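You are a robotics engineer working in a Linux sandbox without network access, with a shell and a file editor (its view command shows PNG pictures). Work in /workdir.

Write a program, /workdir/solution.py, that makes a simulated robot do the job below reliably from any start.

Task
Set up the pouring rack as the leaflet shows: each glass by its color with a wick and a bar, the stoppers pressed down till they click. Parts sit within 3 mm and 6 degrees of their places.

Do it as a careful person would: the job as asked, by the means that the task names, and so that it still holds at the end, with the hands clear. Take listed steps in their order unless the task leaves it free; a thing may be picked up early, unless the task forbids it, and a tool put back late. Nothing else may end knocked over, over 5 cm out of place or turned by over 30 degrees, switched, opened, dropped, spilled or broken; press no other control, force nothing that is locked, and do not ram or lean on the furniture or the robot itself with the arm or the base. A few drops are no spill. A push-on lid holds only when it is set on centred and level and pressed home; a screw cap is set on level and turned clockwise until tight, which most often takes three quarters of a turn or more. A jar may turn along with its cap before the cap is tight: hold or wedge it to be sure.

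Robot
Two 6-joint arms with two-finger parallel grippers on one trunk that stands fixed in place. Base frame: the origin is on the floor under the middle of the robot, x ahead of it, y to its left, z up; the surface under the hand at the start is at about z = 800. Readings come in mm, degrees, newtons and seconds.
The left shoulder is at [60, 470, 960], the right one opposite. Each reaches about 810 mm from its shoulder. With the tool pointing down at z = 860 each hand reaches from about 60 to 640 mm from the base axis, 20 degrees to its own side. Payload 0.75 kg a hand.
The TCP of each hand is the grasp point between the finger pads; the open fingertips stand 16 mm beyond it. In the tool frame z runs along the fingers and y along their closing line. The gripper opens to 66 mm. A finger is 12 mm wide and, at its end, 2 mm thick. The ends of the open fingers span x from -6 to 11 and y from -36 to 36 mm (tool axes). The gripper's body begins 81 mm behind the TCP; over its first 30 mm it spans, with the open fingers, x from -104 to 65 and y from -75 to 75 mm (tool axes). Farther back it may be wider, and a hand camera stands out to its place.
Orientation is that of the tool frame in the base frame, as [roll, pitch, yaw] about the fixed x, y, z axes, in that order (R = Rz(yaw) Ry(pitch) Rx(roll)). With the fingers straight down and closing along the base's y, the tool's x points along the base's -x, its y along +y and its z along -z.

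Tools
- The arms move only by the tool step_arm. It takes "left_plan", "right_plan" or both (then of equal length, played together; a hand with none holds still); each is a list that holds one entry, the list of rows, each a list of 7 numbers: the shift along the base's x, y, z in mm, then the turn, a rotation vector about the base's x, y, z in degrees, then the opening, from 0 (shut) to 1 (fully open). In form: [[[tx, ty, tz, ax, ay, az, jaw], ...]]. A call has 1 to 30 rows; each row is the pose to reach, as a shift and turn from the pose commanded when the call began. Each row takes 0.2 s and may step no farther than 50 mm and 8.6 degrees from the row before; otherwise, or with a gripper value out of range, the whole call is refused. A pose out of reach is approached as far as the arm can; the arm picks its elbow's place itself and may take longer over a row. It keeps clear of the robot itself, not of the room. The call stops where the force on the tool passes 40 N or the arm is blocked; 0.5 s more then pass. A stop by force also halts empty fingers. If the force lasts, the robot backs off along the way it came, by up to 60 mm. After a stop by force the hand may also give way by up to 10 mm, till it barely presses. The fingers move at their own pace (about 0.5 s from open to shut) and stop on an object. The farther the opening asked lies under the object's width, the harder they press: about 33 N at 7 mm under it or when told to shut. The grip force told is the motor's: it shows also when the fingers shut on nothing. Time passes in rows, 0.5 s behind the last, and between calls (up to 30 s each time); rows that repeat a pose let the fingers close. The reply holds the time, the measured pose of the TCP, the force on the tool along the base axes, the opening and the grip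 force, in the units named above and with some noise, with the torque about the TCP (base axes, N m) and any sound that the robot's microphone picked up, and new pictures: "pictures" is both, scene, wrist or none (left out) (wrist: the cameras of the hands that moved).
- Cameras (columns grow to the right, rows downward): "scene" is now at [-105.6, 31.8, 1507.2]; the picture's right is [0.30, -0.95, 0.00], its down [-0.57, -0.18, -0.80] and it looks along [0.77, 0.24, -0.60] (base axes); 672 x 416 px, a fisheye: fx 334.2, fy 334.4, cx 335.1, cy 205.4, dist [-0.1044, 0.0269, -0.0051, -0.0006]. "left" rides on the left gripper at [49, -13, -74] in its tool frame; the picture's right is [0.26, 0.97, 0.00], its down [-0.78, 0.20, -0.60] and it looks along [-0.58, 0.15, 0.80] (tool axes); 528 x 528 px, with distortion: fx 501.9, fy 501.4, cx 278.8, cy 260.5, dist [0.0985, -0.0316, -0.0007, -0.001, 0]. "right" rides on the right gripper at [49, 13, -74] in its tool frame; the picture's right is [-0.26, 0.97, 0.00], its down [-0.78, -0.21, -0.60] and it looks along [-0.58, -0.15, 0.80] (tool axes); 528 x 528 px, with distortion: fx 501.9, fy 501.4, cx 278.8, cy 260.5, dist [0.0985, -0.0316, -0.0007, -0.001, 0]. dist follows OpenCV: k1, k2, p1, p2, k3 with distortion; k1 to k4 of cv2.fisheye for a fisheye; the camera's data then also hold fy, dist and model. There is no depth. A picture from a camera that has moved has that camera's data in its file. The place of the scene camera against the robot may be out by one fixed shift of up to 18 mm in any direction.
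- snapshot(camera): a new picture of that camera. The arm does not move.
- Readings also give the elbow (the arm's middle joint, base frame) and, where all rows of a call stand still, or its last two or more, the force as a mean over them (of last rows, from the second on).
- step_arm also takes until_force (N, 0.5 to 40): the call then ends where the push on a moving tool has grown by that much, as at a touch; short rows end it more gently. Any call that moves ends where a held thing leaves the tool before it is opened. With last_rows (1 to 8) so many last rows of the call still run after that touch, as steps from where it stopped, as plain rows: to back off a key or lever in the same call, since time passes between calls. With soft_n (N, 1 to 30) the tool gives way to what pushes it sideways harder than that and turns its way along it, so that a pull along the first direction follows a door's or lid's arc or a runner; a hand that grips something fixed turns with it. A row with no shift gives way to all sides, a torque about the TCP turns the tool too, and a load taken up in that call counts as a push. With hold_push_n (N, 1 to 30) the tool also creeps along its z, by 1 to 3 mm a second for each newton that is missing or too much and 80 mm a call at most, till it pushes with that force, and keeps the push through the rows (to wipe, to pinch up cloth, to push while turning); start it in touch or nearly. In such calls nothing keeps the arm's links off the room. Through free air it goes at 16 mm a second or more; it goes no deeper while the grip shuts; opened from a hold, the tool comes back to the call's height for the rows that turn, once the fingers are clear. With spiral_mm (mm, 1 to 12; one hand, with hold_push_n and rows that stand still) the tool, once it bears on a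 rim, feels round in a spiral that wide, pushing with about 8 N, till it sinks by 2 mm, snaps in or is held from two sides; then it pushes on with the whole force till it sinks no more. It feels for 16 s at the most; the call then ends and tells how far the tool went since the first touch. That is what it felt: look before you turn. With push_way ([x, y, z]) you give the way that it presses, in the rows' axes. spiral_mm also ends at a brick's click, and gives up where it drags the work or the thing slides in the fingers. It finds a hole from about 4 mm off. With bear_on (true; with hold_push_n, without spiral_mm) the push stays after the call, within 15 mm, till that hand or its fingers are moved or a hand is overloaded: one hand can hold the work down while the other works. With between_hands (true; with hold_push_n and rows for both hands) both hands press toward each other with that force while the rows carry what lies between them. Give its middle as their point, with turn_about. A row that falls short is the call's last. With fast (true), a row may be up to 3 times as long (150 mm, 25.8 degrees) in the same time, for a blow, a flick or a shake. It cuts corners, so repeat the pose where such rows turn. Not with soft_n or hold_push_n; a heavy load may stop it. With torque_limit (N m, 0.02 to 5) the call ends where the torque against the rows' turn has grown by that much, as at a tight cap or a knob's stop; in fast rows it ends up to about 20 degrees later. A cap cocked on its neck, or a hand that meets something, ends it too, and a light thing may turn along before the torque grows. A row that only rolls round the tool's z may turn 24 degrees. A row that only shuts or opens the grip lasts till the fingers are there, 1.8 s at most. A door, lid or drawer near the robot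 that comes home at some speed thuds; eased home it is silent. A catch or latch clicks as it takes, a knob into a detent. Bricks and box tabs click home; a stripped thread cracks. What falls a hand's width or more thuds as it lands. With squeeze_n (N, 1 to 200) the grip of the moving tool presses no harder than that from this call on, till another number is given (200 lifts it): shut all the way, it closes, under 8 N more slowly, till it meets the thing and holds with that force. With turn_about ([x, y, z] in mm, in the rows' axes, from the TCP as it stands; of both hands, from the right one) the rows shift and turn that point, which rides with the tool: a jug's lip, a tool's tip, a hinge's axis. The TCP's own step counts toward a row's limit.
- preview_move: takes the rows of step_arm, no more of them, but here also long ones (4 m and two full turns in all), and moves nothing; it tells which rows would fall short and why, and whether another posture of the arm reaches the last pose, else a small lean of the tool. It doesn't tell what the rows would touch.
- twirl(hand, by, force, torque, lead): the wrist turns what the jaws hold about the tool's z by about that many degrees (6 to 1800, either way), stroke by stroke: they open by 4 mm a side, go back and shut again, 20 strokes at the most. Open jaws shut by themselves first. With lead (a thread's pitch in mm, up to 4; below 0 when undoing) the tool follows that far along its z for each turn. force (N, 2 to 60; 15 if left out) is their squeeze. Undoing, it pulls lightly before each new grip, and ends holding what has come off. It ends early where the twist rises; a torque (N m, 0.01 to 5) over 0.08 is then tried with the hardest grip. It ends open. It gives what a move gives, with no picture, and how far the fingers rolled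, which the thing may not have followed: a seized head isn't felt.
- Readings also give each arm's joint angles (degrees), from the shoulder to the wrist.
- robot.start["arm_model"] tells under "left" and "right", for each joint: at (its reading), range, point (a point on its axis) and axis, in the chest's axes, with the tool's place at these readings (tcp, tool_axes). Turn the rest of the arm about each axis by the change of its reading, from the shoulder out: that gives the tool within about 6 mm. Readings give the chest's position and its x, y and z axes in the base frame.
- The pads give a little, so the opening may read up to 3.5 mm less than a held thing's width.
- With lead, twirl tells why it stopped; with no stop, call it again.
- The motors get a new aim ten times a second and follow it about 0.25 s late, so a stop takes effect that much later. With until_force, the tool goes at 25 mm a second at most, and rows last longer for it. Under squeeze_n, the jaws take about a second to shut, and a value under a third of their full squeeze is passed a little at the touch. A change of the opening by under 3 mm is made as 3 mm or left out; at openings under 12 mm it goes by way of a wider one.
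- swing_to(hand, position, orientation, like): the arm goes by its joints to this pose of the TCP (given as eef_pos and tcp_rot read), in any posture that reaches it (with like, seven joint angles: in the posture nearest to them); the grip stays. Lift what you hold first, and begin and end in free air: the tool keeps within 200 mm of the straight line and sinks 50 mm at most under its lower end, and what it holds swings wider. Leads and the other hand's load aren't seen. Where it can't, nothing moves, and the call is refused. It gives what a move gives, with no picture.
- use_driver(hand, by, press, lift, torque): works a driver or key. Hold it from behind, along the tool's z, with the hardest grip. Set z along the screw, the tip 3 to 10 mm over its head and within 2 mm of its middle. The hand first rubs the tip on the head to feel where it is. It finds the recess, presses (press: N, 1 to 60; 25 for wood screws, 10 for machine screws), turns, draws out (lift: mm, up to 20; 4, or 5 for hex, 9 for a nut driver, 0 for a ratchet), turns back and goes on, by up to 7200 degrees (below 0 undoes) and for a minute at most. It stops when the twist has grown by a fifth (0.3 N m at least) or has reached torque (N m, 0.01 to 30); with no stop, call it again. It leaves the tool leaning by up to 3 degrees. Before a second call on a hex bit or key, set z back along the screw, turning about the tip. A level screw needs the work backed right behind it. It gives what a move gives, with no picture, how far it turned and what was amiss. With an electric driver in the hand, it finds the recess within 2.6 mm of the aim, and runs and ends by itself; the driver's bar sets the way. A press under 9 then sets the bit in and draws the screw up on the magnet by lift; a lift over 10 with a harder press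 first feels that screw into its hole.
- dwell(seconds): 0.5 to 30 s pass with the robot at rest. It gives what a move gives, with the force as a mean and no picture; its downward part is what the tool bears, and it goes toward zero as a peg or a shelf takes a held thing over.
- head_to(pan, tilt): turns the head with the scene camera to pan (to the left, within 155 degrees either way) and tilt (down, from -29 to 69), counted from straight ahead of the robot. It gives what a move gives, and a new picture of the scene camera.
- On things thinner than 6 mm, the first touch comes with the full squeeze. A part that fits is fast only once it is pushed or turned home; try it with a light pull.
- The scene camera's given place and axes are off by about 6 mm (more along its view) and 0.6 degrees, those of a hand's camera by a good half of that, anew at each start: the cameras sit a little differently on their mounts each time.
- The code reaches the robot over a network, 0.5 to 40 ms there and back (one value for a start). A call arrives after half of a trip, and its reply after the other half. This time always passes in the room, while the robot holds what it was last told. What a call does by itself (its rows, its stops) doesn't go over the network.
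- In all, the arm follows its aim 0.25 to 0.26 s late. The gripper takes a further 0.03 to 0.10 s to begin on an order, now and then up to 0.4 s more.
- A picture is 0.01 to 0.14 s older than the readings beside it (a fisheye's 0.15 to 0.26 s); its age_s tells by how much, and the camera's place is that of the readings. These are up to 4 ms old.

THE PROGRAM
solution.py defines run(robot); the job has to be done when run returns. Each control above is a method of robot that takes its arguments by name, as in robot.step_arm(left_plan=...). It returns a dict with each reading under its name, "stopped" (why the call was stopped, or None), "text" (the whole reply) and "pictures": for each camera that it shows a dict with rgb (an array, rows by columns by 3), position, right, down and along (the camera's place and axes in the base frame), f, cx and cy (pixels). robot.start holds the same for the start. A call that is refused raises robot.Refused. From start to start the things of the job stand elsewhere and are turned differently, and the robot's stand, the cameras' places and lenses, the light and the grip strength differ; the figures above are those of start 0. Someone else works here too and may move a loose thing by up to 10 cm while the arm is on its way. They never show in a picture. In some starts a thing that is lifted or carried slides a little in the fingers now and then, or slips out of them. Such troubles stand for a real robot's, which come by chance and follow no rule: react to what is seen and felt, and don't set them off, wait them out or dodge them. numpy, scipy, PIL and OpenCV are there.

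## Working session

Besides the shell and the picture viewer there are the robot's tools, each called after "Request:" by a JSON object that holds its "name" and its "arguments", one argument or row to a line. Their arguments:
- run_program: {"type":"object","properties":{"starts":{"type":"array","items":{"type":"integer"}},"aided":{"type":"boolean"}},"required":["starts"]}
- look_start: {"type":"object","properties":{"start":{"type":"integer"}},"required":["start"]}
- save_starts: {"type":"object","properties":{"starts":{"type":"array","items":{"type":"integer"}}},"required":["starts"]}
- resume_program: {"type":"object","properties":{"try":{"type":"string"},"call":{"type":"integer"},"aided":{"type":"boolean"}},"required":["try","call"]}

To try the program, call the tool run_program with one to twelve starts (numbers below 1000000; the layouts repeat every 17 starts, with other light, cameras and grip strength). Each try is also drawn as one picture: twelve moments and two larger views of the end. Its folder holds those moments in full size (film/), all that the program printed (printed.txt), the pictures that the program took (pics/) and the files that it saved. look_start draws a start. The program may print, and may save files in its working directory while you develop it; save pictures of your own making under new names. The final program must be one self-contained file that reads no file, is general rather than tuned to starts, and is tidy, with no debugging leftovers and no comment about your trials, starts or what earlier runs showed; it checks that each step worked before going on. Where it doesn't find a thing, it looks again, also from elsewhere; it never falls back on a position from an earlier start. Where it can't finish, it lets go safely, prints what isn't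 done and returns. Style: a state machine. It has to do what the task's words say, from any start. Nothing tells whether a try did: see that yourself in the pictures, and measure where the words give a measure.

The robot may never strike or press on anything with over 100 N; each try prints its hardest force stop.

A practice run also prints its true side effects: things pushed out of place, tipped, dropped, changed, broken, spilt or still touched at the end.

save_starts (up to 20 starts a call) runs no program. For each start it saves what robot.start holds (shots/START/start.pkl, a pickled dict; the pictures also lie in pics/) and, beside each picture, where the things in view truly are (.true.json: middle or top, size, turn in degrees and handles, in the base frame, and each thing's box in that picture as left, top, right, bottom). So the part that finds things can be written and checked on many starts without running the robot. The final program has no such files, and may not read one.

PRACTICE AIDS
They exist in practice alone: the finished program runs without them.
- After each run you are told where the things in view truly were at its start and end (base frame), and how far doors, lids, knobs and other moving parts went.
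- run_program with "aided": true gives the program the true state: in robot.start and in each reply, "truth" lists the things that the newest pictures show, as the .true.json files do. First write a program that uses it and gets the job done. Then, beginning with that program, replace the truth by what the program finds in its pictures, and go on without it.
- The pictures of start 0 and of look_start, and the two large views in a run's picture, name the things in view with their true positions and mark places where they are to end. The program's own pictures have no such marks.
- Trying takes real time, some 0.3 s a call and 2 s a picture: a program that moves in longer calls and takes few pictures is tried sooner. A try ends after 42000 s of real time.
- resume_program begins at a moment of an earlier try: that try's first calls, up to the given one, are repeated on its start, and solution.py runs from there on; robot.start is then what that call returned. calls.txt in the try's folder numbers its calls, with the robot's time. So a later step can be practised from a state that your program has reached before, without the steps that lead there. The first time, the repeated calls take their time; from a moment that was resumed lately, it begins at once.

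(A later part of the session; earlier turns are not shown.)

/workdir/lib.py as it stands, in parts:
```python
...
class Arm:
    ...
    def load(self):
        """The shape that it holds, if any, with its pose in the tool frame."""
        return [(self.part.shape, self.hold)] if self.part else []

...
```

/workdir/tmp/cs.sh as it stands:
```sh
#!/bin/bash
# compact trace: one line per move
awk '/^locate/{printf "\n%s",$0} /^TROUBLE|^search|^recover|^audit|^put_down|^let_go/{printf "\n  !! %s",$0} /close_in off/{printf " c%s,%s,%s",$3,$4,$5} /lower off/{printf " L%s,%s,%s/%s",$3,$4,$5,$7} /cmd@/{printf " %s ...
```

Request:
{"name": "run_program", "arguments": {
  "starts": [36,37,39,42,43,44,45,46,49,50,51,52],
  "aided": true
}}

```text
start 36: the program ran to its end; ended at 1348 s after 909 calls; force stops 0; side effects: none; picture: runs/025_start36/film.png
truly, at the start (base frame, mm): pouring rack middle [367.0, 32.0, 814.0], turned -89.0 degrees; pink votive glass middle [430.0, 205.0, 841.0], turned -84.0 degrees; votive wick middle [310.0, 427.0, 857.0], turned -84.0 degrees; wick bar middle [386.0, -128.0, 814.0], turned -1.0 degrees; teal votive glass middle [432.0, 478.0, 841.0], turned -38.0 degrees; votive wick middle [318.0, 350.0, 857.0], turned -84.0 degrees; wick bar middle [435.0, -223.0, 814.0], turned -83.0 degrees; yellow votive glass middle [421.0, 283.0, 841.0], turned -84.0 degrees; votive wick middle [327.0, 272.0, 857.0], turned -84.0 degrees; wick bar middle [395.0, -306.0, 814.0], turned -7.0 degrees; purple votive glass middle [442.0, 366.0, 841.0], turned 30.0 degrees; votive wick middle [335.0, 195.0, 857.0], turned -84.0 degrees; wick bar middle [420.0, -384.0, 814.0], turned 8.0 degrees; scent marker middle [373.0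, -248.0, 857.0], turned 37.0 degrees; wick stopper middle [324.0, -206.0, 815.0], turned 18.0 degrees; bar board middle [370.0, -289.0, 810.0], turned -86.0 degrees
truly, at the end (base frame, mm): pouring rack middle [367.0, 32.0, 814.0], turned -89.0 degrees; pink votive glass middle [415.0, 80.0, 849.0], turned 67.0 degrees; wick bar middle [318.0, -16.0, 882.0], turned -89.0 degrees; teal votive glass middle [416.0, -16.0, 849.0], turned -52.0 degrees; votive wick middle [318.0, 80.0, 871.0], turned -65.0 degrees; wick bar middle [415.0, 79.0, 882.0], turned -90.0 degrees; yellow votive glass middle [318.0, 79.0, 849.0], turned -129.0 degrees; votive wick middle [318.0, -16.0, 871.0], turned -140.0 degrees; wick bar middle [416.0, -16.0, 882.0], turned -89.0 degrees; purple votive glass middle [319.0, -16.0, 849.0], turned -76.0 degrees; wick bar middle [318.0, 80.0, 882.0], turned 91.0 degrees; scent marker middle [365.0, 33.0, 866.0], turned -89.0 degrees; wick stopper middle [318.0, -16.0, 896.0], turned -169.0 degrees; wick stopper middle [318.0, 80.0, 896.0], turned -172.0 degrees; bar board middle [370.0, -289.0, 810.0], turned -86.0 degrees; glass board middle [372.0, 317.0, 804.0], turned -84.0 degrees
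verify: the marker is off by 6.9 mm and 5.6 degrees
The rack is set up.
calls 910 cpu 92 MB 190

start 37: the program ran to its end; ended at 1353 s after 854 calls; force stops 0; side effects: none; picture: runs/025_start37/film.png
truly, at the start (base frame, mm): pouring rack middle [374.0, 25.0, 814.0], turned -87.0 degrees; pink votive glass middle [480.0, 199.0, 841.0], turned 107.0 degrees; votive wick middle [323.0, 426.0, 857.0], turned -88.0 degrees; wick bar middle [418.0, -123.0, 811.0], turned 124.0 degrees; teal votive glass middle [449.0, 442.0, 841.0], turned 109.0 degrees; votive wick middle [326.0, 348.0, 857.0], turned -88.0 degrees; wick bar middle [425.0, -205.0, 814.0], turned 0.0 degrees; yellow votive glass middle [424.0, 275.0, 841.0], turned -88.0 degrees; votive wick middle [329.0, 270.0, 857.0], turned -88.0 degrees; wick bar middle [425.0, -265.0, 814.0], turned 0.0 degrees; purple votive glass middle [452.0, 362.0, 841.0], turned -91.0 degrees; votive wick middle [333.0, 193.0, 857.0], turned -88.0 degrees; wick bar middle [453.0, -343.0, 814.0], turned -168.0 degrees; scent marker middle [352.0, -158.0, 857.0], turned 132.0 degrees; wick stopper middle [322.0, -116.0, 815.0], turned -90.0 degrees; wick stopper middle [289.0, -200.0, 815.0], turned 86.0 degrees
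truly, at the end (base frame, mm): pouring rack middle [374.0, 25.0, 814.0], turned -87.0 degrees; pink votive glass middle [421.0, 74.0, 849.0], turned 19.0 degrees; wick bar middle [421.0, 74.0, 882.0], turned 93.0 degrees; teal votive glass middle [426.0, -21.0, 849.0], turned 98.0 degrees; wick bar middle [329.0, -25.0, 882.0], turned -87.0 degrees; yellow votive glass middle [324.0, 70.0, 849.0], turned 50.0 degrees; votive wick middle [421.0, 74.0, 871.0], turned 52.0 degrees; wick bar middle [426.0, -21.0, 882.0], turned -87.0 degrees; purple votive glass middle [329.0, -25.0, 849.0], turned 47.0 degrees; wick bar middle [325.0, 70.0, 882.0], turned -87.0 degrees; scent marker middle [374.0, 24.0, 866.0], turned -87.0 degrees; wick stopper middle [421.0, 74.0, 896.0], turned -143.0 degrees; wick stopper middle [325.0, 70.0, 896.0], turned 179.0 degrees; glass board middle [378.0, 312.0, 804.0], turned -88.0 degrees; bar board middle [380.0, -270.0, 810.0], turned -90.0 degrees; rubber stamp middle [550.0, 330.0, 834.0], turned -90.0 degrees
carry: the wick of the purple seat is not seen
carry: the wick of the pink seat is not seen
The rack is set up.
calls 855 cpu 97 MB 210

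start 39: the program ran to its end; ended at 1857 s after 1111 calls; force stops 0; side effects: none; picture: runs/025_start39/film.png
truly, at the start (base frame, mm): pouring rack middle [430.0, 20.0, 814.0], turned -90.0 degrees; pink votive glass middle [513.0, 178.0, 841.0], turned -47.0 degrees; votive wick middle [371.0, 427.0, 857.0], turned -87.0 degrees; wick bar middle [460.0, -175.0, 814.0], turned -9.0 degrees; teal votive glass middle [486.0, 448.0, 841.0], turned -152.0 degrees; votive wick middle [375.0, 349.0, 857.0], turned -87.0 degrees; wick bar middle [454.0, -221.0, 814.0], turned -172.0 degrees; yellow votive glass middle [461.0, 280.0, 841.0], turned 151.0 degrees; votive wick middle [380.0, 271.0, 857.0], turned -87.0 degrees; wick bar middle [479.0, -292.0, 814.0], turned -3.0 degrees; purple votive glass middle [470.0, 354.0, 841.0], turned -87.0 degrees; wick bar middle [474.0, -367.0, 814.0], turned 163.0 degrees; scent marker middle [484.0, -106.0, 849.0], turned 124.0 degrees; wick stopper middle [329.0, -101.0, 807.0], turned 36.0 degrees; wick stopper middle [335.0, -226.0, 815.0], turned 131.0 degrees; wick stopper middle [366.0, -304.0, 815.0], turned -140.0 degrees
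truly, at the end (base frame, mm): pouring rack middle [430.0, 20.0, 814.0], turned -90.0 degrees; pink votive glass middle [478.0, 68.0, 849.0], turned -33.0 degrees; votive wick middle [477.0, -29.0, 871.0], turned 154.0 degrees; wick bar middle [478.0, 69.0, 882.0], turned 91.0 degrees; teal votive glass middle [478.0, -28.0, 849.0], turned 177.0 degrees; votive wick middle [477.0, 69.0, 871.0], turned -161.0 degrees; wick bar middle [381.0, 69.0, 882.0], turned -90.0 degrees; yellow votive glass middle [381.0, 69.0, 849.0], turned 105.0 degrees; votive wick middle [381.0, -30.0, 872.0], turned 170.0 degrees; wick bar middle [478.0, -28.0, 882.0], turned 91.0 degrees; purple votive glass middle [382.0, -29.0, 849.0], turned 96.0 degrees; votive wick middle [382.0, 69.0, 871.0], turned 19.0 degrees; wick bar middle [380.0, -31.0, 882.0], turned -74.0 degrees; scent marker middle [400.0, 30.0, 834.0], turned -70.0 degrees; wick stopper middle [380.0, -31.0, 896.0], turned 43.0 degrees; wick stopper middle [477.0, -29.0, 896.0], turned 25.0 degrees
thread: the pink stopper does not go on the wick
verify: the marker is not seen in its place
verify: the marker is not seen in its place
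seat: the marker stops 11 mm above its place
seat: the marker stops 10 mm above its place
seat: the marker stops 6 mm above its place
verify: the marker is not seen in its place
Not done: marker
calls 1112 cpu 243 MB 187

start 42: the program ran to its end; ended at 1252 s after 825 calls; force stops 0; side effects: none; picture: runs/025_start42/film.png
truly, at the start (base frame, mm): pouring rack middle [393.0, -27.0, 814.0], turned -88.0 degrees; pink votive glass middle [430.0, 122.0, 841.0], turned -93.0 degrees; votive wick middle [323.0, 381.0, 857.0], turned -94.0 degrees; wick bar middle [430.0, -183.0, 814.0], turned -52.0 degrees; teal votive glass middle [412.0, 431.0, 838.0], turned -149.0 degrees; votive wick middle [318.0, 303.0, 857.0], turned -94.0 degrees; wick bar middle [408.0, -255.0, 814.0], turned 3.0 degrees; yellow votive glass middle [386.0, 230.0, 841.0], turned -93.0 degrees; votive wick middle [313.0, 226.0, 857.0], turned -94.0 degrees; wick bar middle [411.0, -315.0, 814.0], turned 3.0 degrees; purple votive glass middle [413.0, 297.0, 841.0], turned -94.0 degrees; votive wick middle [308.0, 148.0, 857.0], turned -94.0 degrees; wick bar middle [414.0, -375.0, 814.0], turned 3.0 degrees; scent marker middle [460.0, -420.0, 857.0], turned 55.0 degrees; wick stopper middle [341.0, -178.0, 815.0], turned -90.0 degrees; wick stopper middle [335.0, -326.0, 815.0], turned -43.0 degrees
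truly, at the end (base frame, mm): pouring rack middle [393.0, -27.0, 814.0], turned -88.0 degrees; pink votive glass middle [440.0, 23.0, 849.0], turned -76.0 degrees; wick bar middle [443.0, -74.0, 882.0], turned -88.0 degrees; teal votive glass middle [442.0, -74.0, 849.0], turned 39.0 degrees; votive wick middle [347.0, -77.0, 871.0], turned 86.0 degrees; wick bar middle [439.0, 23.0, 882.0], turned 93.0 degrees; yellow votive glass middle [344.0, 20.0, 849.0], turned -169.0 degrees; wick bar middle [344.0, 20.0, 882.0], turned 93.0 degrees; purple votive glass middle [347.0, -77.0, 849.0], turned -106.0 degrees; votive wick middle [344.0, 20.0, 871.0], turned -168.0 degrees; wick bar middle [346.0, -76.0, 882.0], turned 93.0 degrees; scent marker middle [394.0, -27.0, 865.0], turned 92.0 degrees; bar board middle [366.0, -322.0, 810.0], turned -87.0 degrees; glass board middle [365.0, 261.0, 804.0], turned -94.0 degrees
The rack is set up.
calls 826 cpu 86 MB 191

start 43: the program ran to its end; ended at 1405 s after 910 calls; force stops 0; side effects: none; picture: runs/025_start43/film.png
truly, at the start (base frame, mm): pouring rack middle [429.0, -88.0, 814.0], turned -87.0 degrees; pink votive glass middle [507.0, 65.0, 841.0], turned -61.0 degrees; votive wick middle [361.0, 329.0, 857.0], turned -89.0 degrees; wick bar middle [452.0, -243.0, 814.0], turned 19.0 degrees; teal votive glass middle [479.0, 373.0, 841.0], turned 31.0 degrees; votive wick middle [362.0, 251.0, 857.0], turned -89.0 degrees; wick bar middle [475.0, -305.0, 814.0], turned 0.0 degrees; yellow votive glass middle [445.0, 179.0, 841.0], turned 87.0 degrees; votive wick middle [363.0, 173.0, 857.0], turned -89.0 degrees; wick bar middle [475.0, -365.0, 814.0], turned 0.0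 degrees; purple votive glass middle [491.0, 288.0, 841.0], turned 168.0 degrees; votive wick middle [364.0, 95.0, 857.0], turned -89.0 degrees; wick bar middle [486.0, -437.0, 814.0], turned -167.0 degrees; scent marker middle [523.0, -244.0, 857.0], turned 156.0 degrees; wick stopper middle [357.0, -282.0, 815.0], turned -81.0 degrees; wick stopper middle [403.0, -304.0, 815.0], turned -67.0 degrees
truly, at the end (base frame, mm): pouring rack middle [429.0, -88.0, 814.0], turned -87.0 degrees; pink votive glass middle [474.0, -39.0, 849.0], turned -57.0 degrees; votive wick middle [382.0, -139.0, 871.0], turned -40.0 degrees; wick bar middle [377.0, -42.0, 882.0], turned 93.0 degrees; teal votive glass middle [478.0, -134.0, 849.0], turned -71.0 degrees; wick bar middle [478.0, -134.0, 882.0], turned 93.0 degrees; yellow votive glass middle [377.0, -43.0, 849.0], turned 106.0 degrees; wick bar middle [477.0, -38.0, 882.0], turned 94.0 degrees; purple votive glass middle [382.0, -139.0, 849.0], turned 33.0 degrees; wick bar middle [382.0, -139.0, 882.0], turned 93.0 degrees; scent marker middle [429.0, -88.0, 865.0], turned -87.0 degrees; bar board middle [430.0, -370.0, 810.0], turned -90.0 degrees; glass board middle [412.0, 213.0, 804.0], turned -89.0 degrees
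The rack is set up.
calls 911 cpu 96 MB 188

start 44: the program ran to its end; ended at 1600 s after 945 calls; force stops 0; side effects: none; picture: runs/025_start44/film.png
truly, at the start (base frame, mm): pouring rack middle [434.0, -18.0, 814.0], turned -86.0 degrees; pink votive glass middle [433.0, 167.0, 841.0], turned -102.0 degrees; wick bar middle [515.0, -202.0, 814.0], turned -125.0 degrees; teal votive glass middle [517.0, 414.0, 841.0], turned -154.0 degrees; wick bar middle [475.0, -255.0, 814.0], turned 0.0 degrees; yellow votive glass middle [489.0, 257.0, 841.0], turned -12.0 degrees; votive wick middle [363.0, 257.0, 857.0], turned -94.0 degrees; wick bar middle [475.0, -315.0, 814.0], turned 0.0 degrees; purple votive glass middle [464.0, 327.0, 841.0], turned -94.0 degrees; votive wick middle [358.0, 179.0, 857.0], turned -94.0 degrees; wick bar middle [511.0, -365.0, 814.0], turned -31.0 degrees; scent marker middle [446.0, -185.0, 857.0], turned -96.0 degrees; wick stopper middle [358.0, -148.0, 807.0], turned 90.0 degrees; wick stopper middle [391.0, -245.0, 815.0], turned 42.0 degrees; wick stopper middle [312.0, -271.0, 807.0], turned 47.0 degrees; wick stopper middle [316.0, -387.0, 807.0], turned 96.0 degrees
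truly, at the end (base frame, mm): pouring rack middle [434.0, -18.0, 814.0], turned -86.0 degrees; pink votive glass middle [480.0, 34.0, 849.0], turned 127.0 degrees; wick bar middle [388.0, -69.0, 882.0], turned 93.0 degrees; teal votive glass middle [485.0, -63.0, 849.0], turned -179.0 degrees; votive wick middle [388.0, -69.0, 871.0], turned 134.0 degrees; wick bar middle [479.0, 34.0, 882.0], turned 94.0 degrees; yellow votive glass middle [382.0, 28.0, 849.0], turned -82.0 degrees; wick bar middle [382.0, 28.0, 882.0], turned 94.0 degrees; purple votive glass middle [389.0, -70.0, 849.0], turned 122.0 degrees; votive wick middle [383.0, 28.0, 871.0], turned -1.0 degrees; wick bar middle [485.0, -62.0, 882.0], turned 95.0 degrees; scent marker middle [435.0, -17.0, 865.0], turned -86.0 degrees; wick stopper middle [388.0, -69.0, 896.0], turned 143.0 degrees; glass board middle [416.0, 292.0, 804.0], turned -94.0 degrees; bar board middle [430.0, -320.0, 810.0], turned -90.0 degrees
The rack is set up.
calls 946 cpu 123 MB 197

start 45: the program ran to its end; ended at 1257 s after 800 calls; force stops 0; side effects: none; picture: runs/025_start45/film.png
truly, at the start (base frame, mm): pouring rack middle [401.0, -38.0, 814.0], turned -93.0 degrees; pink votive glass middle [479.0, 115.0, 841.0], turned 13.0 degrees; votive wick middle [367.0, 358.0, 857.0], turned -86.0 degrees; wick bar middle [484.0, -201.0, 814.0], turned -1.0 degrees; teal votive glass middle [433.0, 392.0, 841.0], turned -17.0 degrees; votive wick middle [372.0, 281.0, 857.0], turned -86.0 degrees; wick bar middle [458.0, -279.0, 814.0], turned -8.0 degrees; yellow votive glass middle [473.0, 210.0, 841.0], turned -86.0 degrees; votive wick middle [378.0, 203.0, 857.0], turned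 -86.0 degrees; wick bar middle [481.0, -321.0, 814.0], turned -1.0 degrees; purple votive glass middle [461.0, 281.0, 841.0], turned -76.0 degrees; votive wick middle [384.0, 125.0, 857.0], turned -86.0 degrees; wick bar middle [480.0, -381.0, 814.0], turned -1.0 degrees; scent marker middle [321.0, -271.0, 849.0], turned 126.0 degrees; wick stopper middle [345.0, -222.0, 815.0], turned 70.0 degrees; wick stopper middle [320.0, -317.0, 807.0], turned -169.0 degrees
truly, at the end (base frame, mm): pouring rack middle [401.0, -38.0, 814.0], turned -93.0 degrees; pink votive glass middle [452.0, 7.0, 849.0], turned 57.0 degrees; votive wick middle [367.0, 358.0, 858.0], turned -86.0 degrees; wick bar middle [484.0, -201.0, 814.0], turned -1.0 degrees; teal votive glass middle [446.0, -89.0, 849.0], turned 130.0 degrees; votive wick middle [483.0, 437.0, 850.0], turned -33.0 degrees; wick bar middle [458.0, -279.0, 814.0], turned -8.0 degrees; yellow votive glass middle [356.0, 12.0, 849.0], turned -153.0 degrees; wick bar middle [481.0, -321.0, 814.0], turned -1.0 degrees; purple votive glass middle [350.0, -83.0, 849.0], turned 86.0 degrees; wick bar middle [480.0, -381.0, 814.0], turned -1.0 degrees; scent marker middle [321.0, -271.0, 849.0], turned 126.0 degrees; wick stopper middle [320.0, -317.0, 807.0], turned -169.0 degrees; wick stopper middle [416.0, -388.0, 815.0], turned 159.0 degrees; wick stopper middle [316.0, -479.0, 807.0], turned -108.0 degrees; bar board middle [436.0, -325.0, 810.0], turned -91.0 degrees
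seat: the teal wick stops 9 mm above its place
seat: the teal wick stops 9 mm above its place
seat: the teal wick stops 9 mm above its place
seat: the teal wick stops 9 mm above its place
seat: the teal wick stops 9 mm above its place
seat: the teal wick stops 9 mm above its place
seat: the teal wick stops 10 mm above its place
seat: the teal wick stops 13 mm above its place
seat: the teal wick stops 11 mm above its place
seat: the teal wick stops 11 mm above its place
seat: the teal wick stops 11 mm above its place
seat: the teal wick stops 11 mm above its place
seat: the teal wick stops 11 mm above its place
seat: the teal wick stops 11 mm above its place
seat: the teal wick stops 11 mm above its place
seat: the teal wick stops 11 mm above its place
seat: the teal wick stops 11 mm above its place
seat: the teal wick stops 11 mm above its place
seat: the teal wick stops 11 mm above its place
seat: the teal wick stops 11 mm above its place
seat: the teal wick stops 11 mm above its place
seat: the teal wick stops 11 mm above its place
seat: the teal wick stops 11 mm above its place
seat: the teal wick stops 11 mm above its place
seat: the teal wick stops 11 mm above its place
seat: the teal wick stops 11 mm above its place
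seat: the teal wick stops 11 mm above its place
seat: the teal wick stops 11 mm above its place
seat: the teal wick stops 13 mm above its place
seat: the teal wick stops 14 mm above its place
Not done: wick of the teal seat, wick of the purple seat, bar of the teal seat, bar of the pink seat, bar of the purple seat, bar of the yellow seat, stopper of the teal seat, stopper of the pink seat, stopper of the purple seat, stopper of the yellow seat, marker
calls 801 cpu 105 MB 213

start 46: the program ran to its end; ended at 1634 s after 1057 calls; force stops 0; side effects: none; picture: runs/025_start46/film.png
truly, at the start (base frame, mm): pouring rack middle [443.0, -32.0, 814.0], turned -88.0 degrees; pink votive glass middle [518.0, 152.0, 841.0], turned -116.0 degrees; votive wick middle [364.0, 381.0, 857.0], turned -86.0 degrees; wick bar middle [447.0, -168.0, 814.0], turned 18.0 degrees; teal votive glass middle [477.0, 419.0, 841.0], turned -48.0 degrees; votive wick middle [369.0, 303.0, 857.0], turned -86.0 degrees; wick bar middle [454.0, -270.0, 814.0], turned -150.0 degrees; yellow votive glass middle [469.0, 231.0, 841.0], turned -86.0 degrees; votive wick middle [375.0, 225.0, 857.0], turned -86.0 degrees; wick bar middle [475.0, -315.0, 814.0], turned 0.0 degrees; purple votive glass middle [464.0, 309.0, 841.0], turned -86.0 degrees; votive wick middle [380.0, 147.0, 857.0], turned -86.0 degrees; wick bar middle [479.0, -408.0, 814.0], turned -172.0 degrees; scent marker middle [413.0, -444.0, 857.0], turned -1.0 degrees; wick stopper middle [375.0, -203.0, 815.0], turned -90.0 degrees; wick stopper middle [315.0, -235.0, 807.0], turned 19.0 degrees
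truly, at the end (base frame, mm): pouring rack middle [443.0, -32.0, 814.0], turned -88.0 degrees; pink votive glass middle [488.0, 18.0, 849.0], turned -128.0 degrees; wick bar middle [488.0, 18.0, 882.0], turned 93.0 degrees; teal votive glass middle [492.0, -78.0, 849.0], turned -31.0 degrees; votive wick middle [395.0, -83.0, 871.0], turned 128.0 degrees; wick bar middle [492.0, -77.0, 882.0], turned 93.0 degrees; yellow votive glass middle [394.0, 14.0, 849.0], turned -111.0 degrees; wick bar middle [393.0, 14.0, 882.0], turned 92.0 degrees; purple votive glass middle [396.0, -83.0, 849.0], turned 126.0 degrees; votive wick middle [393.0, 14.0, 871.0], turned -8.0 degrees; wick bar middle [395.0, -82.0, 882.0], turned 92.0 degrees; scent marker middle [443.0, -31.0, 865.0], turned -87.0 degrees; bar board middle [430.0, -320.0, 810.0], turned -90.0 degrees; glass board middle [422.0, 267.0, 804.0], turned -86.0 degrees
seat: the pink wick stops 4 mm above its place
seat: the pink wick stops 4 mm above its place
seat: the pink wick stops 4 mm above its place
seat: the pink wick stops 4 mm above its place
seat: the pink wick stops 4 mm above its place
seat: the marker stops 12 mm above its place
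The rack is set up.
calls 1058 cpu 107 MB 182

start 49: the program ran to its end; ended at 1592 s after 981 calls; force stops 0; side effects: none; picture: runs/025_start49/film.png
truly, at the start (base frame, mm): pouring rack middle [430.0, -30.0, 814.0], turned -90.0 degrees; pink votive glass middle [492.0, 130.0, 841.0], turned -155.0 degrees; votive wick middle [362.0, 388.0, 857.0], turned -90.0 degrees; wick bar middle [482.0, -170.0, 811.0], turned 144.0 degrees; teal votive glass middle [457.0, 389.0, 841.0], turned -90.0 degrees; votive wick middle [362.0, 310.0, 857.0], turned -90.0 degrees; wick bar middle [475.0, -255.0, 814.0], turned 0.0 degrees; yellow votive glass middle [509.0, 239.0, 841.0], turned 6.0 degrees; votive wick middle [363.0, 232.0, 857.0], turned -90.0 degrees; wick bar middle [509.0, -323.0, 814.0], turned -149.0 degrees; purple votive glass middle [431.0, 263.0, 841.0], turned 2.0 degrees; votive wick middle [363.0, 154.0, 857.0], turned -90.0 degrees; wick bar middle [475.0, -375.0, 814.0], turned 0.0 degrees; scent marker middle [409.0, -182.0, 857.0], turned -37.0 degrees; wick stopper middle [402.0, -230.0, 815.0], turned -67.0 degrees; wick stopper middle [317.0, -333.0, 807.0], turned -90.0 degrees
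truly, at the end (base frame, mm): pouring rack middle [430.0, -30.0, 814.0], turned -90.0 degrees; pink votive glass middle [478.0, 17.0, 849.0], turned -110.0 degrees; votive wick middle [478.0, -78.0, 871.0], turned -89.0 degrees; wick bar middle [478.0, -77.0, 882.0], turned 90.0 degrees; teal votive glass middle [479.0, -78.0, 849.0], turned 76.0 degrees; wick bar middle [381.0, -76.0, 882.0], turned -89.0 degrees; yellow votive glass middle [382.0, 18.0, 849.0], turned 111.0 degrees; votive wick middle [478.0, 18.0, 871.0], turned 149.0 degrees; wick bar middle [478.0, 17.0, 882.0], turned -90.0 degrees; purple votive glass middle [382.0, -77.0, 849.0], turned 152.0 degrees; wick bar middle [381.0, 19.0, 882.0], turned 90.0 degrees; scent marker middle [438.0, 18.0, 834.0], turned -8.0 degrees; wick stopper middle [478.0, 18.0, 896.0], turned -96.0 degrees; wick stopper middle [478.0, -78.0, 896.0], turned -128.0 degrees; bar board middle [430.0, -321.0, 810.0], turned -90.0 degrees; glass board middle [412.0, 271.0, 804.0], turned -90.0 degrees
insert: the pink wick does not come over its place
seat: the marker stops 10 mm above its place
verify: the marker is not seen in its place
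Not done: marker
calls 982 cpu 254 MB 186

start 50: the program ran to its end; ended at 1363 s after 883 calls; force stops 0; side effects: none; picture: runs/025_start50/film.png
truly, at the start (base frame, mm): pouring rack middle [380.0, -80.0, 814.0], turned -90.0 degrees; pink votive glass middle [429.0, 66.0, 841.0], turned 111.0 degrees; votive wick middle [317.0, 321.0, 857.0], turned -86.0 degrees; wick bar middle [423.0, -261.0, 814.0], turned 109.0 degrees; teal votive glass middle [386.0, 381.0, 838.0], turned -88.0 degrees; votive wick middle [322.0, 243.0, 857.0], turned -86.0 degrees; wick bar middle [439.0, -325.0, 811.0], turned -4.0 degrees; yellow votive glass middle [422.0, 172.0, 841.0], turned -86.0 degrees; votive wick middle [327.0, 165.0, 857.0], turned -86.0 degrees; wick bar middle [405.0, -370.0, 814.0], turned -1.0 degrees; purple votive glass middle [395.0, 273.0, 841.0], turned 173.0 degrees; votive wick middle [332.0, 88.0, 857.0], turned -86.0 degrees; wick bar middle [404.0, -430.0, 814.0], turned -1.0 degrees; scent marker middle [336.0, -370.0, 857.0], turned 13.0 degrees; glass board middle [374.0, 208.0, 804.0], turned -86.0 degrees; bar board middle [360.0, -375.0, 810.0], turned -91.0 degrees
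truly, at the end (base frame, mm): pouring rack middle [380.0, -80.0, 814.0], turned -90.0 degrees; pink votive glass middle [429.0, -32.0, 849.0], turned 111.0 degrees; votive wick middle [331.0, -128.0, 871.0], turned -176.0 degrees; wick bar middle [428.0, -129.0, 882.0], turned 90.0 degrees; teal votive glass middle [429.0, -129.0, 849.0], turned 130.0 degrees; wick bar middle [428.0, -32.0, 882.0], turned 91.0 degrees; yellow votive glass middle [333.0, -31.0, 849.0], turned 94.0 degrees; wick bar middle [333.0, -32.0, 882.0], turned -90.0 degrees; purple votive glass middle [332.0, -128.0, 849.0], turned -7.0 degrees; wick bar middle [331.0, -128.0, 882.0], turned -89.0 degrees; scent marker middle [379.0, -80.0, 865.0], turned -90.0 degrees; bar board middle [359.0, -375.0, 810.0], turned -91.0 degrees; glass board middle [374.0, 208.0, 804.0], turned -86.0 degrees; leaflet middle [602.0, -363.0, 933.0], turned -89.0 degrees; gift tag middle [570.0, 385.0, 800.0], turned -95.0 degrees
The rack is set up.
calls 884 cpu 95 MB 211

start 51: the program ran to its end; ended at 1388 s after 890 calls; force stops 0; side effects: none; picture: runs/025_start51/film.png
truly, at the start (base frame, mm): pouring rack middle [412.0, 20.0, 814.0], turned -94.0 degrees; pink votive glass middle [501.0, 218.0, 841.0], turned -75.0 degrees; wick bar middle [448.0, -131.0, 811.0], turned -94.0 degrees; teal votive glass middle [503.0, 462.0, 841.0], turned 114.0 degrees; votive wick middle [372.0, 366.0, 857.0], turned -89.0 degrees; wick bar middle [475.0, -205.0, 814.0], turned 0.0 degrees; yellow votive glass middle [468.0, 289.0, 841.0], turned -89.0 degrees; votive wick middle [373.0, 288.0, 857.0], turned -89.0 degrees; wick bar middle [530.0, -283.0, 814.0], turned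 -95.0 degrees; purple votive glass middle [501.0, 365.0, 841.0], turned -116.0 degrees; votive wick middle [374.0, 210.0, 857.0], turned -89.0 degrees; wick bar middle [489.0, -362.0, 814.0], turned -18.0 degrees; scent marker middle [411.0, -228.0, 857.0], turned 51.0 degrees; wick stopper middle [394.0, -164.0, 815.0], turned 47.0 degrees; wick stopper middle [362.0, -270.0, 815.0], turned -132.0 degrees; wick stopper middle [316.0, -324.0, 807.0], turned -59.0 degrees
truly, at the end (base frame, mm): pouring rack middle [412.0, 20.0, 814.0], turned -94.0 degrees; pink votive glass middle [464.0, 64.0, 849.0], turned -78.0 degrees; votive wick middle [359.0, -25.0, 871.0], turned -18.0 degrees; wick bar middle [360.0, -25.0, 882.0], turned -94.0 degrees; teal votive glass middle [456.0, -31.0, 849.0], turned 84.0 degrees; votive wick middle [367.0, 72.0, 871.0], turned -124.0 degrees; wick bar middle [464.0, 63.0, 882.0], turned -94.0 degrees; yellow votive glass middle [367.0, 72.0, 849.0], turned -138.0 degrees; wick bar middle [456.0, -30.0, 882.0], turned -94.0 degrees; purple votive glass middle [360.0, -25.0, 849.0], turned -145.0 degrees; wick bar middle [368.0, 72.0, 882.0], turned 88.0 degrees; scent marker middle [411.0, 20.0, 865.0], turned -93.0 degrees; glass board middle [423.0, 328.0, 804.0], turned -89.0 degrees; bar board middle [430.0, -270.0, 810.0], turned -90.0 degrees
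The rack is set up.
calls 891 cpu 104 MB 196

start 52: the program ran to its end; ended at 1262 s after 833 calls; force stops 0; side effects: none; picture: runs/025_start52/film.png
truly, at the start (base frame, mm): pouring rack middle [350.0, -74.0, 814.0], turned -92.0 degrees; pink votive glass middle [443.0, 85.0, 841.0], turned 18.0 degrees; votive wick middle [317.0, 318.0, 857.0], turned -90.0 degrees; wick bar middle [399.0, -262.0, 814.0], turned 11.0 degrees; teal votive glass middle [453.0, 350.0, 841.0], turned -122.0 degrees; votive wick middle [317.0, 240.0, 857.0], turned -90.0 degrees; wick bar middle [481.0, -285.0, 811.0], turned -79.0 degrees; yellow votive glass middle [413.0, 162.0, 841.0], turned -90.0 degrees; votive wick middle [318.0, 162.0, 857.0], turned -90.0 degrees; wick bar middle [471.0, -369.0, 814.0], turned 92.0 degrees; purple votive glass middle [391.0, 257.0, 841.0], turned 107.0 degrees; votive wick middle [318.0, 84.0, 857.0], turned -90.0 degrees; wick bar middle [444.0, -456.0, 814.0], turned 165.0 degrees; scent marker middle [400.0, -531.0, 857.0], turned -180.0 degrees; wick stopper middle [365.0, -201.0, 807.0], turned 130.0 degrees; wick stopper middle [277.0, -360.0, 815.0], turned -134.0 degrees
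truly, at the end (base frame, mm): pouring rack middle [350.0, -74.0, 814.0], turned -92.0 degrees; pink votive glass middle [400.0, -27.0, 849.0], turned 62.0 degrees; wick bar middle [299.0, -120.0, 882.0], turned 88.0 degrees; teal votive glass middle [396.0, -124.0, 849.0], turned -138.0 degrees; votive wick middle [299.0, -121.0, 871.0], turned 149.0 degrees; wick bar middle [400.0, -27.0, 882.0], turned 88.0 degrees; yellow votive glass middle [304.0, -24.0, 849.0], turned -167.0 degrees; wick bar middle [304.0, -23.0, 882.0], turned 88.0 degrees; purple votive glass middle [300.0, -121.0, 849.0], turned -60.0 degrees; wick bar middle [396.0, -124.0, 882.0], turned -92.0 degrees; scent marker middle [350.0, -75.0, 865.0], turned 88.0 degrees; bar board middle [374.0, -378.0, 810.0], turned -91.0 degrees; glass board middle [367.0, 201.0, 804.0], turned -90.0 degrees; leaflet middle [608.0, -340.0, 933.0], turned -90.0 degrees
The rack is set up.
calls 834 cpu 85 MB 194
```

```bash
cd /workdir/tmp; export OMP_NUM_THREADS=1 OPENBLAS_NUM_THREADS=1; for s in 36 39 46 49; do echo == $s; bash cs.sh ../runs/025_start$s | sed -n '/scent\|marker/,$p' | cut -c1-260; done; echo; for s in 37 42 43 44 50 51 52; do bash cs.sh ../runs/025_start$s | grep marker | cut -c1-220; done; cat mv.py t1.py
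```

```text
== 36
@819 marker right lean 8 to marker c-1.0,-0.1,0.8 c-0.5,-0.3,2.3 L-0.7,-0.6,0.1/2.2 V0.72/0.71:-2.9,-5.9,-2.2,5.6,-0.4,0.2
  !! TROUBLE verify 858 the marker is off by 6.9 mm and 5.6 degrees
  !! recover@858
@859 marker left lean 0 tilt 6.0 to marker c1.4,-0.7,0.3 c1.0,-0.2,1.4 c1.2,0.3,1.8 c0.1,-0.4,0.6 L-2.3,1.9,-10.2/10.0 spiral7.49 V0.83/0.83:-1.6,1.5,-1.0,-2.4,-1.7,-0.0
== 39
@830 marker right lean 20 to marker c1.9,1.1,-0.7 c-0.8,0.5,0.9 c-0.7,1.6,0.3 c-2.2,-2.2,0.4 c0.7,1.0,0.2 L0.1,-1.1,-11.6/4.8 spiral8.96 V0.41/0.40:0.9,-1.2,-0.3,1.5,1.8,0.2
  !! TROUBLE verify 881 the marker is not seen in its place
  !! recover@881
  !! search@882
@901 marker left lean 0 tilt 6.0 to marker c-0.1,-0.3,0.0 c0.3,-1.2,-0.4 c-1.7,0.3,0.1 c-0.1,0.4,0.4 L-2.4,1.5,-11.2/9.2 spiral6.66 V0.39/0.27:-3.0,-4.6,0.0,-2.0,1.7,0.0
  !! TROUBLE verify 949 the marker is not seen in its place
  !! recover@949
  !! search@950
@966 marker left lean 0 tilt 7.0 to marker c0.8,0.6,-2.0 c-0.3,0.1,0.4 c-0.2,-0.1,0.1 L-6.0,1.3,-10.2/9.9 spiral9.21
  !! TROUBLE seat 1003 the marker stops 11 mm above its place
  !! recover@1003 c-0.2,-1.0,1.0 L-4.4,0.1,-10.2/7.6 spiral9.23
  !! TROUBLE seat 1021 the marker stops 10 mm above its place
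  !! recover@1021 c-0.7,-0.6,-0.2 L-2.3,-0.5,-10.4/4.6 spiral9.23
  !! TROUBLE seat 1039 the marker stops 6 mm above its place
  !! recover@1039 c-0.1,0.1,-1.3 L-1.5,0.1,-4.3/4.3 spiral8.98 V0.22/0.06:-0.4,2.1,0.5,-4.0,-0.4,0.1
  !! TROUBLE verify 1064 the marker is not seen in its place
  !! recover@1064
  !! search@1065
  !! search@1081
  !! search@1095
== 46
@973 marker right lean 0 to marker c-0.0,0.2,-0.5 c-0.5,-1.0,0.0 c0.9,1.5,2.6 c-0.7,0.5,0.2 L-1.4,-0.6,-11.5/7.6 spiral9.25
  !! TROUBLE seat 1017 the marker stops 12 mm above its place
  !! recover@1017 c0.5,-1.4,-2.3 c-1.1,-1.0,0.9 c0.4,1.5,1.5 c0.2,-0.7,0.5 L-0.3,-0.7,-0.6/0.5 V0.85/0.80:0.2,0.2,-0.2,0.2,0.1,0.9
== 49
@857 marker right lean 8 to marker c-0.1,-1.0,-0.5 c0.4,2.4,-0.5 c-0.7,-1.4,-0.2 c1.1,1.5,0.6 c0.7,-0.4,-1.8 L-1.1,-2.7,-11.1/4.7 spiral9.44
  !! TROUBLE seat 902 the marker stops 10 mm above its place
  !! recover@902 c-0.7,0.3,1.0 L-1.3,-3.5,-8.9/7.6 spiral9.19 V0.26/0.21:1.1,4.0,-0.8,0.7,0.3,0.0
  !! TROUBLE verify 927 the marker is not seen in its place
  !! recover@927
  !! search@928
  !! search@943
  !! search@963

@809 marker right lean 0 to marker c-0.2,0.5,0.2 c-0.7,-1.4,-0.4 c0.3,0.1,1.6 L-0.3,-0.7,-11.8/3.4 V0.89/0.85:-0.7,-0.6,0.2,0.3,0.5,0.4
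@783 marker right lean 0 to marker c0.9,0.5,0.6 c1.1,1.9,1.1 c0.6,-0.7,1.0 L-1.0,-0.6,-11.3/4.2 spiral6.84 V0.91/0.87:0.7,-0.1,-0.7,0.5,0.0,0.4
@868 marker right lean 0 to marker c-0.1,-0.3,-0.8 c0.7,0.1,0.0 L-1.3,-1.2,-10.3/6.9 spiral7.58 V0.86/0.85:0.3,-0.1,-1.2,0.4,0.0,0.4
@905 marker right lean 0 to marker c0.1,0.5,-0.3 c0.8,0.6,-1.1 L-1.0,-1.1,-1.0/3.3 V0.89/0.89:0.2,0.5,-0.0,0.1,0.2,-0.3
@845 marker right lean 0 to marker c0.1,0.3,-0.4 c-0.5,0.3,0.1 L0.5,0.8,0.3/0.6 V0.80/0.78:-0.4,-0.1,-0.3,0.2,-0.0,0.1
@852 marker right lean 0 to marker c0.3,0.4,0.1 c-0.6,0.4,1.8 L0.5,-0.8,0.0/0.4 V0.73/0.68:-0.9,0.3,-0.1,0.8,0.5,0.1
@789 marker right lean 0 to marker c0.3,0.6,0.4 c1.1,0.4,0.7 c-0.5,-0.5,-0.2 L-0.3,0.4,-8.9/3.7 V0.72/0.62:-0.2,0.0,-0.3,1.3,-0.1,-0.2
import sys; sys.path.insert(0,'/workdir'); sys.path.insert(0,'/workdir/tmp')
from dv import *
def show(L,a,b):
    prev={}
    for i,(n,kw,r,t) in enumerate(L[:b+1]):
        if n!='step_arm': continue
        s=r['side']; j=np.array(r[s+'_joint angles'])[[0,1,3,4,5,6]]*([-1,1,1,-1,1,-1] if s=='left' else 1); rows=np.array(kw[s+'_plan'][0])
        if i>=a: print(i,t[:4],len(rows),'cmd',rows[-1,:6].round(1),'got',(r['tool']-prev[s][0])[:3,3].round(1),'dq',(j-prev[s][1]).round(1),'F',np.round(r[s+'_wrist_force'],1),np.round(r.get(s+'_mean force',[0,0,0])[2],1),'z %.1f'%r['tool'][2,3],r.get('heard') or '',r['stopped'] or '')
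        prev[s]=r['tool'],j
if __name__=='__main__':
    np.set_printoptions(precision=1)
    L=load(sys.argv[1])
    for a,b in zip(sys.argv[2::2],sys.argv[3::2]): show(L,int(a),int(b)); print()
"""t1.py RUN name a b: truth changes of things"""
from st import *
L=load(sys.argv[1]); prev=[]
for i,(n,kw,r,t) in enumerate(L):
    if 'truth' in r and int(sys.argv[3])<=i<=int(sys.argv[4]):
        for x in r['truth']:
            if sys.argv[2] in x['name']:
                c=np.array(x['centre'])
                if not any(norm(c-p)<2.5 for p in prev): print(i,t,x['name'],c,'tilt',x.get('tilt'),'yaw',x.get('yaw'))
                prev.append(c)
```

```bash
cd /workdir/tmp; export OMP_NUM_THREADS=1 OPENBLAS_NUM_THREADS=1; cat > t2.py <<'E'
"""t2.py RUN name a b: truth relative to the rack at each look"""
from st import *
L=load(sys.argv[1]); rack=[x for x in L[0][2]['truth'] if x['name']=='pouring rack'][0]; last=None
for i,(n,kw,r,t) in enumerate(L):
    if 'truth' in r and int(sys.argv[3])<=i<=int(sys.argv[4]):
        for x in r['truth']:
            if sys.argv[2] in x['name']:
                o=(np.array(x['centre'])-[*rack['centre'][:2],0]).tolist(),x.get('tilt'),x.get('yaw')
                if o!=last and norm(o[0][:2])<100: print(i,t,*o)
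                last=o
E
python3 t2.py 025_start36 marker 835 910; echo; python3 t2.py 025_start39 marker 850 1070; echo; python3 t2.py 025_start49 marker 880 930; python3 mv.py 025_start36 845 856
```

```text
835 carry [-16.0, -37.0, 997.0] 2 -77.0
836 carry [-21.0, 0.0, 907.0] 0 -89.0
838 carry [-21.0, 0.0, 904.0] 0 -89.0
840 insert [-2.0, -1.0, 909.0] 0 -89.0
841 insert [1.0, -2.0, 886.0] 1 -89.0
842 insert [0.0, -1.0, 886.0] 1 -89.0
843 insert [0.0, 1.0, 885.0] 1 -89.0
844 insert [0.0, 0.0, 877.0] 1 -89.0
846 insert [0.0, 1.0, 875.0] 1 -89.0
847 insert [0.0, 1.0, 871.0] 1 -89.0
848 insert [0.0, 0.0, 866.0] 1 -89.0
849 seat [0.0, 1.0, 866.0] 1 -89.0
852 release [-2.0, -5.0, 866.0] 7 -89.0
874 pick [-3.0, -5.0, 866.0] 7 -89.0
875 pick [-4.0, -4.0, 912.0] 6 -89.0
877 carry [-21.0, -21.0, 960.0] 1 -89.0
879 carry [23.0, -4.0, 906.0] 1 -89.0
881 insert [-1.0, -1.0, 908.0] 1 -89.0
882 insert [0.0, -2.0, 893.0] 2 -89.0
883 insert [0.0, -2.0, 886.0] 2 -89.0
884 insert [-1.0, -2.0, 882.0] 2 -89.0
885 insert [-1.0, -1.0, 879.0] 2 -89.0
887 insert [1.0, 1.0, 893.0] 1 -89.0
888 insert [-1.0, -2.0, 885.0] 1 -89.0
889 insert [-1.0, -2.0, 883.0] 1 -89.0
890 insert [-1.0, -2.0, 879.0] 1 -89.0
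892 insert [-3.0, -4.0, 891.0] 1 -90.0
893 insert [-1.0, -1.0, 885.0] 1 -90.0
894 insert [0.0, -1.0, 882.0] 1 -90.0
895 insert [0.0, -1.0, 880.0] 1 -90.0
897 insert [1.0, 0.0, 878.0] 1 -90.0
898 insert [1.0, -1.0, 877.0] 1 -90.0
899 seat [1.0, -1.0, 866.0] 2 -90.0
900 seat [1.0, -2.0, 867.0] 2 -90.0
901 release [-2.0, 1.0, 866.0] 3 -89.0

850 carry [24.0, -43.0, 955.0] 1 90.0
851 carry [-23.0, -1.0, 904.0] 1 91.0
853 insert [-2.0, 0.0, 909.0] 1 90.0
854 insert [-3.0, -2.0, 887.0] 1 91.0
855 insert [0.0, -3.0, 887.0] 1 90.0
856 insert [1.0, -2.0, 882.0] 1 90.0
857 insert [1.0, -2.0, 879.0] 1 90.0
859 insert [0.0, -2.0, 889.0] 1 90.0
860 insert [0.0, -1.0, 887.0] 1 90.0
861 insert [2.0, 0.0, 886.0] 1 90.0
862 insert [2.0, 1.0, 879.0] 1 90.0
864 insert [-1.0, -2.0, 891.0] 1 90.0
865 insert [0.0, -2.0, 885.0] 1 90.0
866 insert [-1.0, -1.0, 879.0] 1 90.0
869 insert [-1.0, -1.0, 877.0] 1 90.0
870 insert [0.0, 0.0, 877.0] 2 90.0
871 seat [1.0, 4.0, 866.0] 5 92.0
872 seat [1.0, 5.0, 866.0] 6 91.0
874 seat [1.0, 4.0, 866.0] 6 91.0
875 release [1.0, 5.0, 866.0] 7 91.0
917 pick [0.0, 6.0, 916.0] 7 91.0
919 carry [-1.0, 44.0, 903.0] 0 90.0
921 carry [-20.0, 1.0, 905.0] 0 90.0
923 insert [-2.0, -1.0, 909.0] 0 90.0
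924 insert [-3.0, 1.0, 888.0] 1 90.0
925 insert [-2.0, 1.0, 886.0] 1 90.0
926 insert [0.0, 1.0, 880.0] 1 90.0
929 insert [-1.0, -2.0, 892.0] 1 90.0
930 insert [-1.0, -2.0, 884.0] 1 89.0
931 insert [0.0, -1.0, 882.0] 1 89.0
932 insert [1.0, 1.0, 879.0] 1 89.0
934 insert [0.0, 3.0, 890.0] 1 90.0
935 insert [-1.0, 1.0, 885.0] 1 91.0
936 insert [0.0, 0.0, 882.0] 1 91.0
937 insert [0.0, 0.0, 879.0] 1 91.0
939 insert [0.0, -1.0, 877.0] 1 90.0
940 insert [1.0, -1.0, 877.0] 1 90.0
941 seat [1.0, 0.0, 866.0] 2 90.0
943 release [5.0, -2.0, 866.0] 7 90.0
986 pick [4.0, -1.0, 915.0] 6 90.0
988 carry [-18.0, 45.0, 955.0] 0 90.0
990 carry [-23.0, 0.0, 905.0] 0 90.0
992 insert [2.0, -1.0, 911.0] 5 90.0
993 insert [3.0, -2.0, 893.0] 5 90.0
994 insert [3.0, 1.0, 885.0] 5 90.0
995 insert [4.0, 1.0, 885.0] 5 90.0
996 insert [4.0, 1.0, 881.0] 5 90.0
998 insert [5.0, 1.0, 878.0] 5 90.0
999 insert [5.0, 0.0, 878.0] 5 90.0
1000 insert [7.0, 0.0, 878.0] 3 90.0
1001 seat [8.0, -1.0, 878.0] 1 89.0
1002 seat [9.0, 0.0, 878.0] 1 89.0
1004 recover [8.0, -1.0, 922.0] 1 89.0
1006 carry [42.0, 22.0, 956.0] 2 90.0
1008 carry [-21.0, 2.0, 906.0] 2 90.0
1010 insert [-4.0, 1.0, 910.0] 2 90.0
1011 insert [-3.0, -2.0, 894.0] 2 90.0
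1012 insert [-2.0, -1.0, 885.0] 2 90.0
1013 insert [-1.0, 1.0, 883.0] 2 90.0
1014 insert [-2.0, 2.0, 880.0] 2 90.0
1016 insert [-1.0, 1.0, 877.0] 2 90.0
1017 insert [1.0, 1.0, 877.0] 3 90.0
1018 seat [-6.0, 0.0, 878.0] 4 90.0
1019 seat [-7.0, 0.0, 878.0] 5 90.0
1022 recover [-11.0, -3.0, 926.0] 4 90.0
1024 carry [47.0, 22.0, 957.0] 6 90.0
1026 carry [-15.0, 0.0, 909.0] 6 90.0
1028 insert [2.0, 2.0, 909.0] 6 90.0
1029 insert [4.0, -1.0, 893.0] 6 90.0
1030 insert [4.0, -1.0, 887.0] 6 90.0
1031 insert [3.0, 0.0, 882.0] 5 90.0
1032 insert [5.0, 2.0, 881.0] 5 90.0
1034 insert [6.0, 1.0, 878.0] 5 90.0
1036 seat [7.0, 2.0, 878.0] 4 90.0
1037 seat [-6.0, -4.0, 876.0] 19 94.0
1038 seat [-4.0, -5.0, 878.0] 19 94.0
1040 recover [-2.0, -7.0, 937.0] 19 94.0
1042 carry [56.0, 28.0, 961.0] 18 92.0
1044 carry [-11.0, 3.0, 912.0] 18 92.0
1046 insert [8.0, 4.0, 915.0] 18 92.0
1047 insert [9.0, 1.0, 899.0] 18 91.0
1048 insert [8.0, 3.0, 890.0] 18 91.0
1049 insert [9.0, 4.0, 888.0] 18 91.0
1050 insert [10.0, 4.0, 887.0] 18 91.0
1052 insert [10.0, 4.0, 883.0] 18 91.0
1053 insert [10.0, 3.0, 879.0] 18 91.0
1054 insert [9.0, 4.0, 876.0] 18 91.0
1055 insert [10.0, 4.0, 876.0] 18 91.0
1056 seat [5.0, 3.0, 875.0] 25 93.0
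1057 seat [8.0, 2.0, 879.0] 25 93.0
1058 release [-30.0, 10.0, 834.0] 89 -70.0

880 insert [1.0, -1.0, 884.0] 0 -90.0
881 insert [1.0, -1.0, 883.0] 0 -90.0
883 insert [4.0, -3.0, 892.0] 2 -90.0
884 insert [2.0, 1.0, 888.0] 2 -90.0
885 insert [1.0, 1.0, 883.0] 2 -90.0
886 insert [1.0, 1.0, 880.0] 2 -90.0
888 insert [0.0, 0.0, 889.0] 1 -90.0
889 insert [1.0, -1.0, 887.0] 1 -90.0
890 insert [0.0, -2.0, 880.0] 2 -90.0
893 insert [2.0, -6.0, 890.0] 3 -90.0
894 insert [1.0, -4.0, 886.0] 3 -90.0
895 insert [1.0, -3.0, 882.0] 3 -90.0
896 insert [0.0, 0.0, 882.0] 3 -90.0
898 insert [2.0, 1.0, 880.0] 3 -90.0
899 insert [2.0, 2.0, 877.0] 3 -90.0
900 seat [3.0, 4.0, 878.0] 5 -91.0
901 seat [3.0, 5.0, 878.0] 5 -90.0
903 recover [3.0, 5.0, 923.0] 5 -90.0
905 carry [23.0, -21.0, 958.0] 2 -90.0
907 carry [-17.0, -1.0, 905.0] 2 -90.0
909 insert [-6.0, 1.0, 911.0] 2 -90.0
910 insert [3.0, -2.0, 896.0] 1 -90.0
911 insert [3.0, -2.0, 886.0] 1 -90.0
912 insert [1.0, -1.0, 884.0] 1 -90.0
913 insert [1.0, -1.0, 881.0] 1 -90.0
915 insert [0.0, -1.0, 878.0] 1 -90.0
916 insert [0.0, 1.0, 877.0] 3 -90.0
917 seat [0.0, 7.0, 876.0] 11 -89.0
918 seat [1.0, 7.0, 876.0] 11 -89.0
919 seat [2.0, 5.0, 876.0] 10 -89.0
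921 release [8.0, 48.0, 834.0] 89 -8.0
846 inse 3 cmd [-0.2 -0.1 -3.8  0.   0.   0. ] got [ 0.2  0.1 -2.7] dq [ 0.1  0.1  0.4  0.  -0.5  0. ] F [1.4 1.2 1.1] 1.9 z 914.1  
847 inse 3 cmd [-0.3 -0.1 -5.1  0.   0.   0. ] got [-0.3 -0.1 -4. ] dq [ 0.   0.   0.8 -0.1 -0.8  0. ] F [1.3 0.8 1.7] 2.2 z 910.0  
848 inse 3 cmd [-0.2 -0.2 -4.9  0.   0.   0. ] got [ 0.  -0.1 -5. ] dq [ 0.   0.   0.9  0.  -0.9  0. ] F [-0.5 -2.2  3.5] 3.5 z 905.0  
849 seat 4 cmd [ 0.7  1.2  5.1  0.6 -0.3 -0. ] got [0.4 0.4 0.1] dq [ 0.   0.1 -0.2  0.  -0.1  0. ] F [1.4 2.3 5. ] 3.6 z 905.1  
850 seat 4 cmd [ 0.7  1.2  5.2  0.6 -0.3 -0. ] got [-0.   0.1 -0. ] dq [ 0.  -0.1  0.2  0.  -0.2  0. ] F [2.6 3.  1. ] 2.6 z 905.1  
851 seat 4 cmd [ 0.5  0.9  3.8  0.4 -0.2 -0. ] got [-0.2  0.4 -0. ] dq [ 0.  -0.2  0.4  0.1 -0.5 -0.1] F [4.6 5.3 1.7] 2.4 z 905.1  
852 rele 3 cmd [0. 0. 0. 0. 0. 0.] got [-0.5  0.   0.3] dq [0.  0.  0.1 0.1 0.1 0. ] F [-0.8 -1.  -1.6] -0.6 z 905.4  
853 rele 7 cmd [ 0.3  0.3 48.3  0.3 -0.1 -0.6] got [ 1.1  1.8 56.6] dq [  0.   -0.3 -10.2  -0.1   9.5   0.8] F [-5.2 -8.5 -2.2] -1.9 z 962.0  
854 veri 3 cmd [0. 0. 0. 0. 0. 0.] got [ 0.8  1.  -1.7] dq [ 0.   0.   0.2  0.  -0.6  0. ] F [1.8 0.9 1. ] 0.7 z 960.3  
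855 veri 4 cmd [ 21.5 -29.    6.2  -0.9   0.8   0.3] got [ 20.2 -27.4  -1.7] dq [-3.4 -1.8  3.6  0.7  0.4 -3.4] F [5.4 8.5 1.2] 1.2 z 958.6  
```

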